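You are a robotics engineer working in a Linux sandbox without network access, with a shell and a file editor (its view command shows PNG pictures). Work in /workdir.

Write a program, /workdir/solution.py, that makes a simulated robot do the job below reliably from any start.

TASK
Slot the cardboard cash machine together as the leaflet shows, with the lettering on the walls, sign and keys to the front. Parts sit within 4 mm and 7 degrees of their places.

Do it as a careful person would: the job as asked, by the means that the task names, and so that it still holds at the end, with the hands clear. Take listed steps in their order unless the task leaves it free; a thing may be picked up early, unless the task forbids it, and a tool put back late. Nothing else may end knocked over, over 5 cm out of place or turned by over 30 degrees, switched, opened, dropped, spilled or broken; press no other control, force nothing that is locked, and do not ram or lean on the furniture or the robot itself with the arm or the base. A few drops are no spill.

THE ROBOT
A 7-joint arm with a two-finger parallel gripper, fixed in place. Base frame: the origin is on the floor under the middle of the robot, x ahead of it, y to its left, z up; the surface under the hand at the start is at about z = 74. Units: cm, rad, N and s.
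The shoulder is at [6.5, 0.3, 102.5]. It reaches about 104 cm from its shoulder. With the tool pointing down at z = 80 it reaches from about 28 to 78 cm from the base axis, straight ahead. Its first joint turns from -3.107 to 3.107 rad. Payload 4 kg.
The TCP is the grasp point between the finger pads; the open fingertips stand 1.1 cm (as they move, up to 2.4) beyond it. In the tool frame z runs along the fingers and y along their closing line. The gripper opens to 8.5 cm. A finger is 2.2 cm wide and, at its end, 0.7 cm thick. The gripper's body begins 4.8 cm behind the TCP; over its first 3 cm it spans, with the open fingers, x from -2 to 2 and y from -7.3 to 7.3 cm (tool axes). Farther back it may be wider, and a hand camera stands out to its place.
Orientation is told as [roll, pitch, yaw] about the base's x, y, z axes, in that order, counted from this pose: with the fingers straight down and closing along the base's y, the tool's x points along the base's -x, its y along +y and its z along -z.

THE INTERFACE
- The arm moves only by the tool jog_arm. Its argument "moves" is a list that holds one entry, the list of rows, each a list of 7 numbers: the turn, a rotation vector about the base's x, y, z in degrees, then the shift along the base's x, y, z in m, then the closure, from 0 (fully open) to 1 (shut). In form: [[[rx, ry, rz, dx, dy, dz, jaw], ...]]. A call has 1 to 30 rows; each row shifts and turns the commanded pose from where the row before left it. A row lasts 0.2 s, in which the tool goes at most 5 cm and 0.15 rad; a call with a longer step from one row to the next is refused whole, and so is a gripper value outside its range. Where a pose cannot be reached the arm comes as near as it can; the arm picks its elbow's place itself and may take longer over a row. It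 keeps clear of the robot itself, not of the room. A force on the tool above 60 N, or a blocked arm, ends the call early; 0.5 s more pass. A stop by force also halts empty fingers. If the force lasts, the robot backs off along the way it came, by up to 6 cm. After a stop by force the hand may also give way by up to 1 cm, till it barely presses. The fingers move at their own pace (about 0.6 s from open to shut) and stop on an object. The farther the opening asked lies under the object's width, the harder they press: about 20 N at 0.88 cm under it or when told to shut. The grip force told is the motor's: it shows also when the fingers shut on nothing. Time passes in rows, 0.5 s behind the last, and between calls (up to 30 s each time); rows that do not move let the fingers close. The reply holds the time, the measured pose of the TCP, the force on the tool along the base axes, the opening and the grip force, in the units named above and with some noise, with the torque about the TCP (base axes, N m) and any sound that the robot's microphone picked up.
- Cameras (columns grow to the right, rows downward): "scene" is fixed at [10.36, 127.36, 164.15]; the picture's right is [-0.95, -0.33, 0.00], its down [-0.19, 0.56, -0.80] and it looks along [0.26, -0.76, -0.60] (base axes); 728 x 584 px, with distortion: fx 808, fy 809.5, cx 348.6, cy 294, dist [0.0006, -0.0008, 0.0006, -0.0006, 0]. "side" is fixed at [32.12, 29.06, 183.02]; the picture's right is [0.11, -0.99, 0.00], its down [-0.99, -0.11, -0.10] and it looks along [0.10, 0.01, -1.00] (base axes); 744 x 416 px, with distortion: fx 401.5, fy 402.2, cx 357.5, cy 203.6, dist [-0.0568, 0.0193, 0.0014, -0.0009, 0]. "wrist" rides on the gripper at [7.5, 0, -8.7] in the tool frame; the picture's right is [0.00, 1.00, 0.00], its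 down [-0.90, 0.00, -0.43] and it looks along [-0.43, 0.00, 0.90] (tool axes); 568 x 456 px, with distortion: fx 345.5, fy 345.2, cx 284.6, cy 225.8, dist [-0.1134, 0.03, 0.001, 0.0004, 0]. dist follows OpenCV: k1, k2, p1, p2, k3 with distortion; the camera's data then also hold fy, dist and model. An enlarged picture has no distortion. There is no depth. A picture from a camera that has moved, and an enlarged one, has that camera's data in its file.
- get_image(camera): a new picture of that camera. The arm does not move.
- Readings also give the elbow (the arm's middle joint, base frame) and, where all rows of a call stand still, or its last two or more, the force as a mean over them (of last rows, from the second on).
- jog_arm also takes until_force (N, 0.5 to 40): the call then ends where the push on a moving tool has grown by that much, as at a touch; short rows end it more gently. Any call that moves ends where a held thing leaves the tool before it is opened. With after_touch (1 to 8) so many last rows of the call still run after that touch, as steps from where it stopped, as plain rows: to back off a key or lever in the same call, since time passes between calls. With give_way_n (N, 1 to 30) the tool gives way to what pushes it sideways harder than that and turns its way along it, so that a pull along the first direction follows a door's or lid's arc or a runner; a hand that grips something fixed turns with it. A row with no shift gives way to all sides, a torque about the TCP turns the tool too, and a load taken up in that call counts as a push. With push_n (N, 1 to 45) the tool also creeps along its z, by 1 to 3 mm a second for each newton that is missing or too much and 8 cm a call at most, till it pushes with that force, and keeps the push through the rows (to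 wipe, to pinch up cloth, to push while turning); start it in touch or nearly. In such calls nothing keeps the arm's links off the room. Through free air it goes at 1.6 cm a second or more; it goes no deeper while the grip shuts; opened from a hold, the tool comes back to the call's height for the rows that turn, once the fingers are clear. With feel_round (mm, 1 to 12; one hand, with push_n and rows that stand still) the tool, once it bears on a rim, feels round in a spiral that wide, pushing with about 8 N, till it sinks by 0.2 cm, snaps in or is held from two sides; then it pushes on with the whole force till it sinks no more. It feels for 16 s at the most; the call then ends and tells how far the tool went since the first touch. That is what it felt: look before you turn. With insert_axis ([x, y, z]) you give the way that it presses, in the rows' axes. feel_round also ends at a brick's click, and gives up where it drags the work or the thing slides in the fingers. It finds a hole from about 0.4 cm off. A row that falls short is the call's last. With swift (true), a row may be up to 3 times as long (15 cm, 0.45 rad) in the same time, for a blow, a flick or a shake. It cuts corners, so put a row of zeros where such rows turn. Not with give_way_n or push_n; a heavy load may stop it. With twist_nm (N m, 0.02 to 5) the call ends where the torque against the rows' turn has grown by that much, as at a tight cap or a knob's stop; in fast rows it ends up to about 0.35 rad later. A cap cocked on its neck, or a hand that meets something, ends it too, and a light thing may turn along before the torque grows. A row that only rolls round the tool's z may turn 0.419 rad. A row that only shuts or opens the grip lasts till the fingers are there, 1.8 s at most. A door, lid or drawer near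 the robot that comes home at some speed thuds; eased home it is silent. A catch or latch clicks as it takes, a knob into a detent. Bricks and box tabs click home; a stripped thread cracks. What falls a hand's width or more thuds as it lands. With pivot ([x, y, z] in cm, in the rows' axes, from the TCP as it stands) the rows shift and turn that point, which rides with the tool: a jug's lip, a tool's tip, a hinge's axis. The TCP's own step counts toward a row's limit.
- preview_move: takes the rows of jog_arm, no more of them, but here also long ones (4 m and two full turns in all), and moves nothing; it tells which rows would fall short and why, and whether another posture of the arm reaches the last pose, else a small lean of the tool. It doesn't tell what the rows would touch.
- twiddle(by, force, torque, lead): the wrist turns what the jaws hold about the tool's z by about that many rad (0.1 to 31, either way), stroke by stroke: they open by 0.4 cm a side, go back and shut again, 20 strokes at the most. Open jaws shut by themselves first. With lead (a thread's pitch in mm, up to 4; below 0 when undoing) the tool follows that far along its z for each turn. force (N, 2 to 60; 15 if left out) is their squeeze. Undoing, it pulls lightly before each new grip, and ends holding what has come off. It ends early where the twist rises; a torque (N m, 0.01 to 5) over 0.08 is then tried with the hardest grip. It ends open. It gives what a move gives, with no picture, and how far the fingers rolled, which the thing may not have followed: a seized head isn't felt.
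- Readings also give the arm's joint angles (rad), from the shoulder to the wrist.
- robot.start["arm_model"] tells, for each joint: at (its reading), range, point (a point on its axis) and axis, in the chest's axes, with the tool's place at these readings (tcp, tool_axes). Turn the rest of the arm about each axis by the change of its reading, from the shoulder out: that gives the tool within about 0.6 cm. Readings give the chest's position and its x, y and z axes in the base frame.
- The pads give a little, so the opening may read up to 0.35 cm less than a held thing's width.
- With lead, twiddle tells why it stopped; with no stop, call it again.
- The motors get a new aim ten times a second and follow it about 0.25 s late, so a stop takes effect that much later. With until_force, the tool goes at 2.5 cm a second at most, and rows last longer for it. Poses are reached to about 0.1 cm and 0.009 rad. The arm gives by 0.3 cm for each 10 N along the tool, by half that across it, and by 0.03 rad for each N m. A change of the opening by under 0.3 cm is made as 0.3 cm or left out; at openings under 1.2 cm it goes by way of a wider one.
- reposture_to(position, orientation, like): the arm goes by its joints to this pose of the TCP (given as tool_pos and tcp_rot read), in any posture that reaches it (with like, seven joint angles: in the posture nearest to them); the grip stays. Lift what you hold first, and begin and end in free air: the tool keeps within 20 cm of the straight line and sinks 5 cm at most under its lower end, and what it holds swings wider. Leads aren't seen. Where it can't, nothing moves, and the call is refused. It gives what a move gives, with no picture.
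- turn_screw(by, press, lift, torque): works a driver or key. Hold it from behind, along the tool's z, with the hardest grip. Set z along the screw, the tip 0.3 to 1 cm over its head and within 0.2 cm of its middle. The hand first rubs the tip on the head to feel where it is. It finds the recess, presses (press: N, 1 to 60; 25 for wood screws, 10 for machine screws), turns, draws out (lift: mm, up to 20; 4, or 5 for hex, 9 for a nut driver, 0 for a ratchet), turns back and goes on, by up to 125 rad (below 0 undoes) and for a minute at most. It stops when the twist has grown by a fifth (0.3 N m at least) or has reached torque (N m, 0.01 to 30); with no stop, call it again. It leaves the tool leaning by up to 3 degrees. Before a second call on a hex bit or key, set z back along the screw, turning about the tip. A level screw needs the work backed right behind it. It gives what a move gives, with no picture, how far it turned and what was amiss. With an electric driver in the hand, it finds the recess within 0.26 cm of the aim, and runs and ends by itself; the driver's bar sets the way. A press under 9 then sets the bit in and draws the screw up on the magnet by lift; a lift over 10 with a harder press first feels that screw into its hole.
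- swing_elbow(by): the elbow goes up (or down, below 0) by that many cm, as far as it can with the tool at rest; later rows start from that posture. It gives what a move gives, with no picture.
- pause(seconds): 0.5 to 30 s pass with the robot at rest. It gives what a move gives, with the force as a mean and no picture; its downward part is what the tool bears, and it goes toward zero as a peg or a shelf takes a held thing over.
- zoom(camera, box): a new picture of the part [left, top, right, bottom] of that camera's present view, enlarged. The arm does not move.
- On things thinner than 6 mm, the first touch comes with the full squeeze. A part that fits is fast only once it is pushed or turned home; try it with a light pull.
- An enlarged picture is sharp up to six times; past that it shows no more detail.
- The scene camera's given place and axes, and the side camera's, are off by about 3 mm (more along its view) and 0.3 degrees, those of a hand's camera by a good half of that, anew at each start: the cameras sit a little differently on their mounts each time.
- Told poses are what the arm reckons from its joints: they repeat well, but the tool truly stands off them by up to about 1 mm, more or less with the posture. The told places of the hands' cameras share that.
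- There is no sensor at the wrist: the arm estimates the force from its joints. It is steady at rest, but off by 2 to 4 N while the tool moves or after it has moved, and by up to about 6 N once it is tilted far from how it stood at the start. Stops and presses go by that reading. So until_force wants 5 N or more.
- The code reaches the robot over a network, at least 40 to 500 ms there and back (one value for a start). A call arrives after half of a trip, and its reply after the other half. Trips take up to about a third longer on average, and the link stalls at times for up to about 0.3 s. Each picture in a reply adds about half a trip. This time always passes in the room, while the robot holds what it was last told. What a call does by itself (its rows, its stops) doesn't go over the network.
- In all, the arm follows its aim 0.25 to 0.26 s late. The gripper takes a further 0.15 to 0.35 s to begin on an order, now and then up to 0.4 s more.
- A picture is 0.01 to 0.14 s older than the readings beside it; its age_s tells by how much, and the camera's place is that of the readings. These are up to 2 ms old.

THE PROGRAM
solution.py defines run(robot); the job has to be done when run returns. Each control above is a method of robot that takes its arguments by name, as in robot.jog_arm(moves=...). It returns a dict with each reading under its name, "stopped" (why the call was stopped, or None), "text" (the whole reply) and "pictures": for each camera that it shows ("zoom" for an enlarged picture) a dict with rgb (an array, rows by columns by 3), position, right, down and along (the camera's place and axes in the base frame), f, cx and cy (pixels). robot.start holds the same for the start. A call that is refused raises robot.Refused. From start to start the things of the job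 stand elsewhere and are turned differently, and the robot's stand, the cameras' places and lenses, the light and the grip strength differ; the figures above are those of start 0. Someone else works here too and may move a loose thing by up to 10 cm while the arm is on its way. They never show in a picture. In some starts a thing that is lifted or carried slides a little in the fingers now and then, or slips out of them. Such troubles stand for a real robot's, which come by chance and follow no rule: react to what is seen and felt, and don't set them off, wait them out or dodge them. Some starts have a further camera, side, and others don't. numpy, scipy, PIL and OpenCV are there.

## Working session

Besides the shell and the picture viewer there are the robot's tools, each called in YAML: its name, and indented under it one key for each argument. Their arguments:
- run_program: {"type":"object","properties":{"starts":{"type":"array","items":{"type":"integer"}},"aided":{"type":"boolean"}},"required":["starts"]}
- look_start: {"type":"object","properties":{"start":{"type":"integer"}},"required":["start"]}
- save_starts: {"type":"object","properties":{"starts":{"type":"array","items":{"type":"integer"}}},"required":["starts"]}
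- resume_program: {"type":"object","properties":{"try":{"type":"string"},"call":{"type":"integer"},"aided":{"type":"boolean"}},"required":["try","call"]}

Start 0 reads:
t: 0.0
tool_pos: [43.63, -1.43, 105.82]
tcp_rot: [0.0, -0.002, 0.0]
contact_force: [0.0, 0.0, 0.0]
torque: [0.0, 0.0, 0.0]
gripper_width: 8.51
grip_force: 0.0
joint angles: [2.107, -0.726, 1.372, 1.662, 0.71, 1.634, 2.396]
elbow: [20.9, -23.11, 134.41]
chest position: [0.01, 0.02, 102.47]
chest axes: [[1.0, 0.0004, 0.0], [-0.0004, 1.0, 0.0], [0.0, 0.0, 1.0]]
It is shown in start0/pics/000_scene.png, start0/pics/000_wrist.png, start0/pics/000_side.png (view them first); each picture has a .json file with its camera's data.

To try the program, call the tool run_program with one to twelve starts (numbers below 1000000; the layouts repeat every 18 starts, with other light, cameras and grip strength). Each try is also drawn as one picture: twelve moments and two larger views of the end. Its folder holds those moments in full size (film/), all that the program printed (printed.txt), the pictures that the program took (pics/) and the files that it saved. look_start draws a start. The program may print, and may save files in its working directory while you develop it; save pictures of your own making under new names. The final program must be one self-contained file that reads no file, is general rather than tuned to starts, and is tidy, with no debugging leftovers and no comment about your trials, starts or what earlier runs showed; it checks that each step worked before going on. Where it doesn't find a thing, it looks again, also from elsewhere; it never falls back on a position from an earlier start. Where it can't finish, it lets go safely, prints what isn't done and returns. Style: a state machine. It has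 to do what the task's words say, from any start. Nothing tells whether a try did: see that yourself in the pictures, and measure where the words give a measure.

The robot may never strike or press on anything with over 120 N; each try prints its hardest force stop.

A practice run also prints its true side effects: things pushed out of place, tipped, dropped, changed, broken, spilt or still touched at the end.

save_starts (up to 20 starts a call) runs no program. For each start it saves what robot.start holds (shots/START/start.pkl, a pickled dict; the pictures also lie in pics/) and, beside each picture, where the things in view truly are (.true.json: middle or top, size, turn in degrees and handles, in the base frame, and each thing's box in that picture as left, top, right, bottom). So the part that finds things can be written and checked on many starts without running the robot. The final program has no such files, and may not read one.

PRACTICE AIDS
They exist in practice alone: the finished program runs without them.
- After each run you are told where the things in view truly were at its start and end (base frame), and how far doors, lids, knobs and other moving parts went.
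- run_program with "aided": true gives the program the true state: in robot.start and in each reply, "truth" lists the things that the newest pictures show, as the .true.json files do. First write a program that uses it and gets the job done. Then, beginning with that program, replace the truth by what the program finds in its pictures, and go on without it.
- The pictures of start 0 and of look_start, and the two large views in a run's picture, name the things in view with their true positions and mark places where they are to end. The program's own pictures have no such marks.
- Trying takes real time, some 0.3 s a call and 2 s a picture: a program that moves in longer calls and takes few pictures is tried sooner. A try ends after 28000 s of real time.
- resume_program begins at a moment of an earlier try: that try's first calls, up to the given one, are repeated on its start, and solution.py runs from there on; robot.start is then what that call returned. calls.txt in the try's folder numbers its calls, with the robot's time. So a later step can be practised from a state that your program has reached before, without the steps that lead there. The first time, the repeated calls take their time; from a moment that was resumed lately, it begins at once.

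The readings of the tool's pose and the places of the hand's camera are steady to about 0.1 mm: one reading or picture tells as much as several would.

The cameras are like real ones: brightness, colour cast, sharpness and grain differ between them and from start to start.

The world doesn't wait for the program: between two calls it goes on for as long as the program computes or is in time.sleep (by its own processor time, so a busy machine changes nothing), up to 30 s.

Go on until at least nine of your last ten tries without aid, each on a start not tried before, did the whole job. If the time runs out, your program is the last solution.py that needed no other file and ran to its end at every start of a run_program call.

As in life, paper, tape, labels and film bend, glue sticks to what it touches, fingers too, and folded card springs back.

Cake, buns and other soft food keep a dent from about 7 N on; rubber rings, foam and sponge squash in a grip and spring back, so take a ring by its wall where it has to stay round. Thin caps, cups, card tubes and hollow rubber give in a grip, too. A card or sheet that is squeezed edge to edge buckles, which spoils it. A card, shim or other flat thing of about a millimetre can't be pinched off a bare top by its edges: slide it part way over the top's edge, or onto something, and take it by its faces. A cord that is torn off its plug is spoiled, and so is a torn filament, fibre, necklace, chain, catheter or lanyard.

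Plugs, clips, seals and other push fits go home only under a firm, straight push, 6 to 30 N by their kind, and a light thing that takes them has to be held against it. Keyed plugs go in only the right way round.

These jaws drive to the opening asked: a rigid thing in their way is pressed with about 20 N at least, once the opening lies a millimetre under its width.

```bash
cd /workdir; ls -laR . | head -50; cat start0/pics/*.json; nproc; free -g; python3 -c "import cv2, scipy, numpy; print(cv2.__version__, scipy.__version__, numpy.__version__)"; python3 --version
```

```text
.:
total 16
drwxr-xr-x  4 agent agent 4096 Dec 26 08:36 .
drwxr-xr-x 22 root  root  4096 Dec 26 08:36 ..
drwxr-xr-x  2 agent agent 4096 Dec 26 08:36 pics
drwxr-xr-x  3 agent agent 4096 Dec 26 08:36 start0

./pics:
total 8
drwxr-xr-x 2 agent agent 4096 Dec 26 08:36 .
drwxr-xr-x 4 agent agent 4096 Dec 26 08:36 ..

./start0:
total 12
drwxr-xr-x 3 agent agent 4096 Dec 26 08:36 .
drwxr-xr-x 4 agent agent 4096 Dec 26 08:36 ..
drwxr-xr-x 2 agent agent 4096 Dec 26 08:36 pics

./start0/pics:
total 1464
drwxr-xr-x 2 agent agent   4096 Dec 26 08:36 .
drwxr-xr-x 3 agent agent   4096 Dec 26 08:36 ..
-rw-r--r-- 1 agent agent    275 Jan  1  1970 000_scene.json
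-rw-r--r-- 1 agent agent 670978 Jan  1  1970 000_scene.png
-rw-r--r-- 1 agent agent    273 Jan  1  1970 000_side.json
-rw-r--r-- 1 agent agent 459178 Jan  1  1970 000_side.png
-rw-r--r-- 1 agent agent    268 Jan  1  1970 000_wrist.json
-rw-r--r-- 1 agent agent 343024 Jan  1  1970 000_wrist.png
{"position": [10.36, 127.36, 164.15], "right": [-0.9457, -0.325, 0.0], "down": [-0.1938, 0.5639, -0.8027], "along": [0.2609, -0.7592, -0.5963], "f": 808.0, "cx": 348.6, "cy": 294.0, "fy": 809.5, "dist": [0.0006, -0.0008, 0.0006, -0.0006, 0], "model": "radial", "age_s": 0.06}{"position": [32.12, 29.06, 183.02], "right": [0.1115, -0.9938, 0.0], "down": [-0.9889, -0.111, -0.0983], "along": [0.0977, 0.011, -0.9952], "f": 401.5, "cx": 357.5, "cy": 203.6, "fy": 402.2, "dist": [-0.0568, 0.0193, 0.0014, -0.0009, 0], "model": "radial", "age_s": 0.086}{"position": [36.11, -1.52, 114.62], "right": [0.001, 1.0, -0.0004], "down": [0.9018, -0.0007, 0.4322], "along": [0.4322, -0.0007, -0.9018], "f": 345.5, "cx": 284.6, "cy": 225.8, "fy": 345.2, "dist": [-0.1134, 0.03, 0.001, 0.0004, 0], "model": "radial", "age_s": 0.04}2
               total        used        free      shared  buff/cache   available
Mem:               3           0           3           0           0           3
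Swap:              0           0           0
4.12.0 1.16.1 2.3.5
Python 3.13.15
```

View /workdir/start0/pics/000_scene.png

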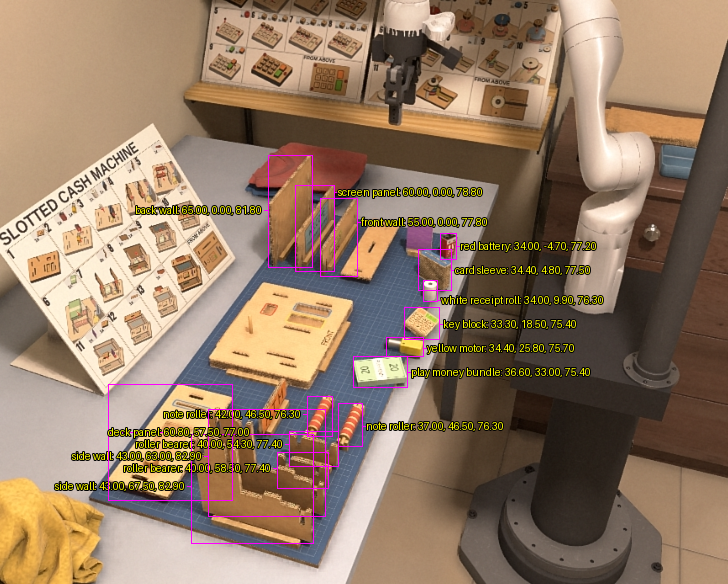

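View /workdir/start0/pics/000_wrist.png

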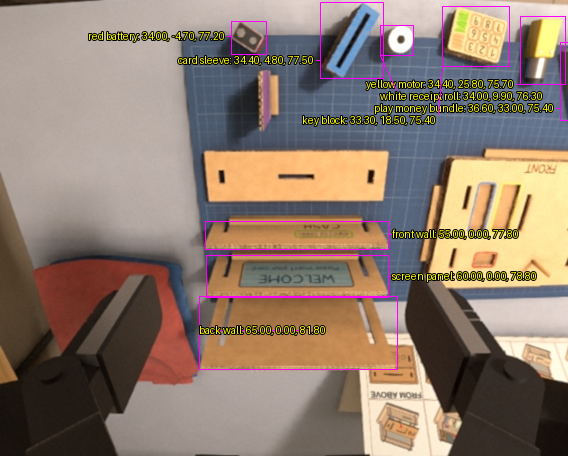

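View /workdir/start0/pics/000_side.png

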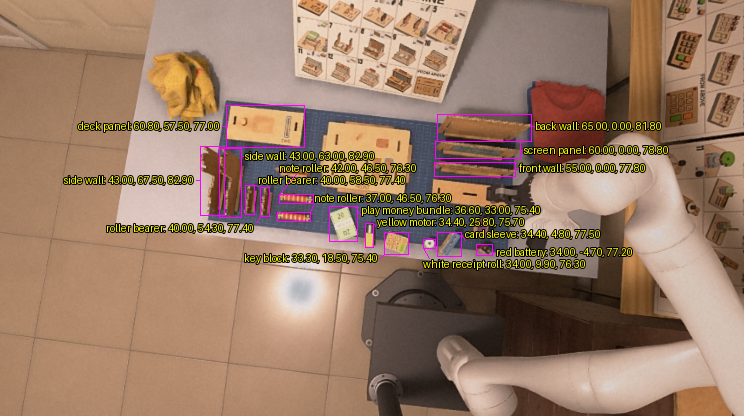

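save_starts:
  starts: [0,1,2,3,4,5,6,7,8,9,10,11,12,13,14,15,16,17]

```text
shots/0: start.pkl, pics/000_scene.true.json, pics/000_wrist.true.json, pics/000_side.true.json
shots/1: start.pkl, pics/000_scene.true.json, pics/000_wrist.true.json, pics/000_side.true.json
shots/2: start.pkl, pics/000_scene.true.json, pics/000_wrist.true.json, pics/000_side.true.json
shots/3: start.pkl, pics/000_scene.true.json, pics/000_wrist.true.json, pics/000_side.true.json
shots/4: start.pkl, pics/000_scene.true.json, pics/000_wrist.true.json, pics/000_side.true.json
shots/5: start.pkl, pics/000_scene.true.json, pics/000_wrist.true.json, pics/000_side.true.json
shots/6: start.pkl, pics/000_scene.true.json, pics/000_wrist.true.json, pics/000_side.true.json
shots/7: start.pkl, pics/000_scene.true.json, pics/000_wrist.true.json, pics/000_side.true.json
shots/8: start.pkl, pics/000_scene.true.json, pics/000_wrist.true.json, pics/000_side.true.json
shots/9: start.pkl, pics/000_scene.true.json, pics/000_wrist.true.json, pics/000_side.true.json
shots/10: start.pkl, pics/000_scene.true.json, pics/000_wrist.true.json, pics/000_side.true.json
shots/11: start.pkl, pics/000_scene.true.json, pics/000_wrist.true.json, pics/000_side.true.json
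shots/12: start.pkl, pics/000_scene.true.json, pics/000_wrist.true.json, pics/000_side.true.json
shots/13: start.pkl, pics/000_scene.true.json, pics/000_wrist.true.json, pics/000_side.true.json
shots/14: start.pkl, pics/000_scene.true.json, pics/000_wrist.true.json, pics/000_side.true.json
shots/15: start.pkl, pics/000_scene.true.json, pics/000_wrist.true.json, pics/000_side.true.json
shots/16: start.pkl, pics/000_scene.true.json, pics/000_wrist.true.json, pics/000_side.true.json
shots/17: start.pkl, pics/000_scene.true.json, pics/000_wrist.true.json, pics/000_side.true.json
```

```bash
cd /workdir; ls shots/0 shots/0/pics; cat shots/0/pics/000_scene.true.json; echo; python3 -c "
import pickle
d=pickle.load(open('shots/0/start.pkl','rb'))
for k,v in d.items():
    if k=='pictures':
        for c,p in v.items(): print(c,{a:(b if a!='rgb' else b.shape) for a,b in p.items()})
    else: print(k,v)
"
```

```text
shots/0:
pics
start.pkl

shots/0/pics:
000_scene.json
000_scene.png
000_scene.true.json
000_side.json
000_side.png
000_side.true.json
000_wrist.json
000_wrist.png
000_wrist.true.json
{"time_s": 0.0, "things": [{"name": "yellow motor", "centre": [34.4, 25.8, 75.7], "size": [6.2, 2.2, 1.9], "yaw": 2.0, "tilt": 0, "foot_top_z": [74.8, 76.7], "box": [386, 337, 423, 356]}, {"name": "red battery", "centre": [34.0, -4.7, 77.2], "size": [2.6, 1.7, 4.8], "yaw": -123.0, "tilt": 0, "foot_top_z": [74.8, 79.5], "box": [440, 233, 456, 259]}, {"name": "card sleeve", "centre": [34.4, 4.8, 77.5], "size": [1.8, 6.2, 5.4], "yaw": 61.0, "tilt": 0, "foot_top_z": [74.8, 80.2], "box": [418, 249, 451, 290]}, {"name": "white receipt roll", "centre": [34.0, 9.9, 76.3], "size": [2.4, 2.4, 3.0], "yaw": -178.0, "tilt": 0, "foot_top_z": [74.8, 77.8], "box": [423, 280, 437, 301]}, {"name": "roller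 bearer", "centre": [40.0, 58.5, 77.4], "size": [7.2, 5.2, 0.6], "yaw": 0.0, "tilt": 90, "foot_top_z": [74.8, 79.9], "box": [277, 452, 328, 488]}, {"name": "roller bearer", "centre": [40.0, 54.3, 77.4], "size": [7.2, 5.2, 0.6], "yaw": 0.0, "tilt": 90, "foot_top_z": [74.8, 79.9], "box": [289, 431, 338, 466]}, {"name": "note roller", "centre": [37.0, 46.5, 76.3], "size": [1.8, 1.8, 8.8], "yaw": 0.0, "tilt": 90, "foot_top_z": [75.4, 77.2], "box": [338, 403, 362, 446]}, {"name": "note roller", "centre": [42.0, 46.5, 76.3], "size": [1.8, 1.8, 8.8], "yaw": 0.0, "tilt": 90, "foot_top_z": [75.4, 77.2], "box": [307, 396, 332, 436]}, {"name": "play money bundle", "centre": [36.6, 33.0, 75.4], "size": [5.2, 8.0, 1.2], "yaw": 117.0, "tilt": 0, "foot_top_z": [74.8, 76.0], "box": [353, 356, 407, 387]}, {"name": "side wall", "centre": [43.0, 67.5, 82.9], "size": [15.6, 16.2, 0.6], "yaw": 0.0, "tilt": 90, "foot_top_z": [74.8, 90.9], "box": [191, 434, 313, 543]}, {"name": "side wall", "centre": [43.0, 63.0, 82.9], "size": [15.6, 16.2, 0.6], "yaw": 0.0, "tilt": 90, "foot_top_z": [74.8, 90.9], "box": [208, 409, 325, 516]}, {"name": "front wall", "centre": [55.0, 0.0, 77.8], "size": [20.4, 6.0, 0.6], "yaw": -90.0, "tilt": 90, "foot_top_z": [74.8, 80.8], "box": [320, 198, 357, 276]}, {"name": "back wall", "centre": [65.0, 0.0, 81.8], "size": [20.4, 14.0, 0.6], "yaw": -90.0, "tilt": 90, "foot_top_z": [74.8, 88.8], "box": [268, 155, 312, 267]}, {"name": "screen panel", "centre": [60.0, 0.0, 78.8], "size": [20.4, 8.0, 0.6], "yaw": -90.0, "tilt": 90, "foot_top_z": [74.8, 82.8], "box": [295, 185, 334, 271]}, {"name": "deck panel", "centre": [60.8, 57.5, 77.0], "size": [20.4, 9.3, 2.1], "yaw": -90.0, "tilt": 0, "foot_top_z": [76.0, 78.1], "box": [108, 384, 232, 500]}, {"name": "key block", "centre":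 [33.3, 18.5, 75.4], "size": [5.6, 4.4, 1.2], "yaw": -102.0, "tilt": 18, "foot_top_z": [73.9, 76.8], "box": [404, 307, 439, 339]}]}
stopped None
text t: 0.0
tool_pos: [43.63, -1.43, 105.82]
tcp_rot: [0.0, -0.002, 0.0]
contact_force: [0.0, 0.0, 0.0]
torque: [0.0, 0.0, 0.0]
gripper_width: 8.51
grip_force: 0.0
joint angles: [2.107, -0.726, 1.372, 1.662, 0.71, 1.634, 2.396]
elbow: [20.9, -23.11, 134.41]
chest position: [0.01, 0.02, 102.47]
chest axes: [[1.0, 0.0004, 0.0], [-0.0004, 1.0, 0.0], [0.0, 0.0, 1.0]]
t 0.0
tool_pos [43.63, -1.43, 105.82]
tcp_rot [0.0, -0.002, 0.0]
contact_force [0.0, 0.0, 0.0]
torque [0.0, 0.0, 0.0]
gripper_width 8.51
grip_force 0.0
joint angles [2.107, -0.726, 1.372, 1.662, 0.71, 1.634, 2.396]
elbow [20.9, -23.11, 134.41]
chest position [0.01, 0.02, 102.47]
chest axes [[1.0, 0.0004, 0.0], [-0.0004, 1.0, 0.0], [0.0, 0.0, 1.0]]
scene {'position': array([ 10.36, 127.36, 164.15]), 'right': array([-0.9457, -0.325 ,  0.    ]), 'down': array([-0.1938,  0.5639, -0.8027]), 'along': array([ 0.2609, -0.7592, -0.5963]), 'f': 808.0, 'cx': 348.6, 'cy': 294.0, 'fy': 809.5, 'dist': array([ 0.0006, -0.0008,  0.0006, -0.0006,  0.    ]), 'model': 'radial', 'age_s': 0.06, 'rgb': (584, 728, 3)}
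wrist {'position': array([ 36.11,  -1.52, 114.62]), 'right': array([ 1.e-03,  1.e+00, -4.e-04]), 'down': array([ 9.018e-01, -7.000e-04,  4.322e-01]), 'along': array([ 4.322e-01, -7.000e-04, -9.018e-01]), 'f': 345.5, 'cx': 284.6, 'cy': 225.8, 'fy': 345.2, 'dist': array([-0.1134,  0.03  ,  0.001 ,  0.0004,  0.    ]), 'model': 'radial', 'age_s': 0.04, 'rgb': (456, 568, 3)}
side {'position': array([ 32.12,  29.06, 183.02]), 'right': array([ 0.1115, -0.9938,  0.    ]), 'down': array([-0.9889, -0.111 , -0.0983]), 'along': array([ 0.0977,  0.011 , -0.9952]), 'f': 401.5, 'cx': 357.5, 'cy': 203.6, 'fy': 402.2, 'dist': array([-0.0568,  0.0193,  0.0014, -0.0009,  0.    ]), 'model': 'radial', 'age_s': 0.086, 'rgb': (416, 744, 3)}
arm_model {'at': [2.10609, -0.72536, 1.37165, 1.66155, 0.71052, 1.6331, 2.39669], 'range': [[-3.05433, 3.05433], [-2.19911, 2.19911], [-3.05433, 3.05433], [0.03491, 2.53073], [-3.05433, 3.05433], [-2.04204, 2.04204], [-3.05433, 3.05433]], 'point': [[6.0, 0.0, -12.84], [6.46, 0.27, 0.0], [14.13, -11.41, 15.74], [20.9, -23.07, 31.9], [35.85, -8.64, 33.62], [43.61, -1.46, 34.29], [43.62, -1.45, 17.54]], 'axis': [[0.0, 0.0, 1.0], [-0.8602, -0.51, 0.0], [-0.3383, 0.5706, -0.7483], [-0.5442, 0.5301, 0.6503], [-0.7339, -0.6764, -0.0628], [-0.6777, 0.7354, -0.0008], [-0.001, 0.0002, 1.0]], 'slides': [False, False, False, False, False, False, False], 'tcp': [43.63, -1.45, 3.34], 'tool_axes': [[-1.0, 0.0003, -0.001], [0.0003, 1.0, -0.0002], [0.001, -0.0002, -1.0]]}
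```

```bash
cd /workdir; cat > montage.py <<'E'
import sys, cv2, numpy as np
def montage(files, cols, out, size=None):
    ims=[cv2.imread(f) if isinstance(f,str) else f for f in files]
    if size is None: size=(ims[0].shape[1],ims[0].shape[0])
    ims=[cv2.resize(i,size,interpolation=cv2.INTER_AREA) for i in ims]
    while len(ims)%cols: ims.append(np.zeros_like(ims[0]))
    cv2.imwrite(out,np.vstack([np.hstack(ims[i:i+cols]) for i in range(0,len(ims),cols)]))
if __name__=='__main__':
    montage(sys.argv[3:],int(sys.argv[2]),sys.argv[1])
E
mkdir -p v; python3 -c "
from montage import *
montage([f'shots/{i}/pics/000_scene.png' for i in range(9)],3,'v/m1.png',(640,512))
montage([f'shots/{i}/pics/000_scene.png' for i in range(9,18)],3,'v/m2.png',(640,512))
"
python3 -c "
import json,pickle
for s in range(18):
    d=pickle.load(open(f'shots/{s}/start.pkl','rb'))
    print(s,d['tool_pos'],d['tcp_rot'],d['chest position'],{c:p['rgb'].shape[:2]+(p['f'],) for c,p in d['pictures'].items()})
"
```

```text
0 [43.63, -1.43, 105.82] [0.0, -0.002, 0.0] [0.01, 0.02, 102.47] {'scene': (584, 728, 808.0), 'wrist': (456, 568, 345.5), 'side': (416, 744, 401.5)}
1 [34.87, 30.03, 99.1] [0.002, -0.002, 0.002] [0.0, 0.0, 102.49] {'scene': (584, 728, 674.0), 'wrist': (456, 568, 345.5), 'side': (416, 744, 549.7)}
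2 [46.0, -0.97, 105.32] [0.005, -0.001, 0.0] [0.0, -0.01, 102.48] {'scene': (584, 728, 808.0), 'wrist': (456, 568, 345.5), 'side': (416, 744, 387.9)}
3 [42.24, 18.22, 108.2] [0.0, 0.0, 0.0] [0.01, 0.0, 102.5] {'scene': (584, 728, 617.7), 'wrist': (456, 568, 345.5), 'side': (416, 744, 405.8)}
4 [44.65, 30.99, 99.28] [0.0, 0.0, 0.0] [-0.01, -0.0, 102.48] {'scene': (584, 728, 769.3), 'wrist': (456, 568, 345.5), 'side': (416, 744, 520.6)}
5 [38.96, 22.35, 107.4] [0.0, -0.002, 0.002] [0.0, -0.0, 102.48] {'scene': (584, 728, 567.3), 'wrist': (456, 568, 345.5), 'side': (416, 744, 476.0)}
6 [51.78, -16.59, 99.78] [0.0, -0.002, 0.0] [0.02, -0.0, 102.47] {'scene': (584, 728, 808.0), 'wrist': (456, 568, 345.5), 'side': (416, 744, 412.0)}
7 [48.19, -16.55, 99.11] [0.002, -0.002, 0.002] [0.02, -0.01, 102.49] {'scene': (584, 728, 808.0), 'wrist': (456, 568, 345.5), 'side': (416, 744, 397.2)}
8 [48.26, 25.01, 101.11] [0.0, 0.0, 0.0] [-0.01, 0.02, 102.49] {'scene': (584, 728, 546.8), 'wrist': (456, 568, 345.5), 'side': (416, 744, 493.0)}
9 [47.47, -9.45, 106.57] [0.0, 0.0, 0.002] [0.02, 0.01, 102.48] {'scene': (584, 728, 808.0), 'wrist': (456, 568, 345.5), 'side': (416, 744, 430.0)}
10 [19.43, 41.67, 104.25] [0.0, 0.0, 0.0] [-0.0, -0.01, 102.5] {'scene': (584, 728, 638.7), 'wrist': (456, 568, 345.5), 'side': (416, 744, 353.0)}
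11 [37.15, 22.28, 106.81] [0.0, 0.0, 0.0] [-0.02, -0.01, 102.47] {'scene': (584, 728, 607.3), 'wrist': (456, 568, 345.5), 'side': (416, 744, 467.0)}
12 [48.26, 2.82, 109.46] [0.0, -0.002, 0.0] [0.01, 0.01, 102.48] {'scene': (584, 728, 808.0), 'wrist': (456, 568, 345.5), 'side': (416, 744, 344.2)}
13 [28.85, 42.07, 101.14] [0.0, 0.0, 0.0] [-0.02, -0.02, 102.48] {'scene': (584, 728, 594.4), 'wrist': (456, 568, 345.5), 'side': (416, 744, 302.0)}
14 [-4.58, -44.99, 99.77] [0.0, 0.0, 0.0] [0.01, 0.02, 102.47] {'scene': (584, 728, 535.5), 'wrist': (456, 568, 345.5), 'side': (416, 744, 394.5)}
15 [51.69, -16.8, 100.16] [0.0, 0.0, 0.002] [0.01, 0.02, 102.49] {'scene': (584, 728, 608.1), 'wrist': (456, 568, 345.5), 'side': (416, 744, 408.5)}
16 [43.59, -18.89, 108.58] [0.0, 0.0, 0.0] [0.0, 0.0, 102.48] {'scene': (584, 728, 639.7), 'wrist': (456, 568, 345.5), 'side': (416, 744, 394.9)}
17 [40.49, -21.81, 109.12] [0.0, 0.0, 0.0] [-0.0, 0.01, 102.49] {'scene': (584, 728, 751.9), 'wrist': (456, 568, 345.5), 'side': (416, 744, 436.8)}
```

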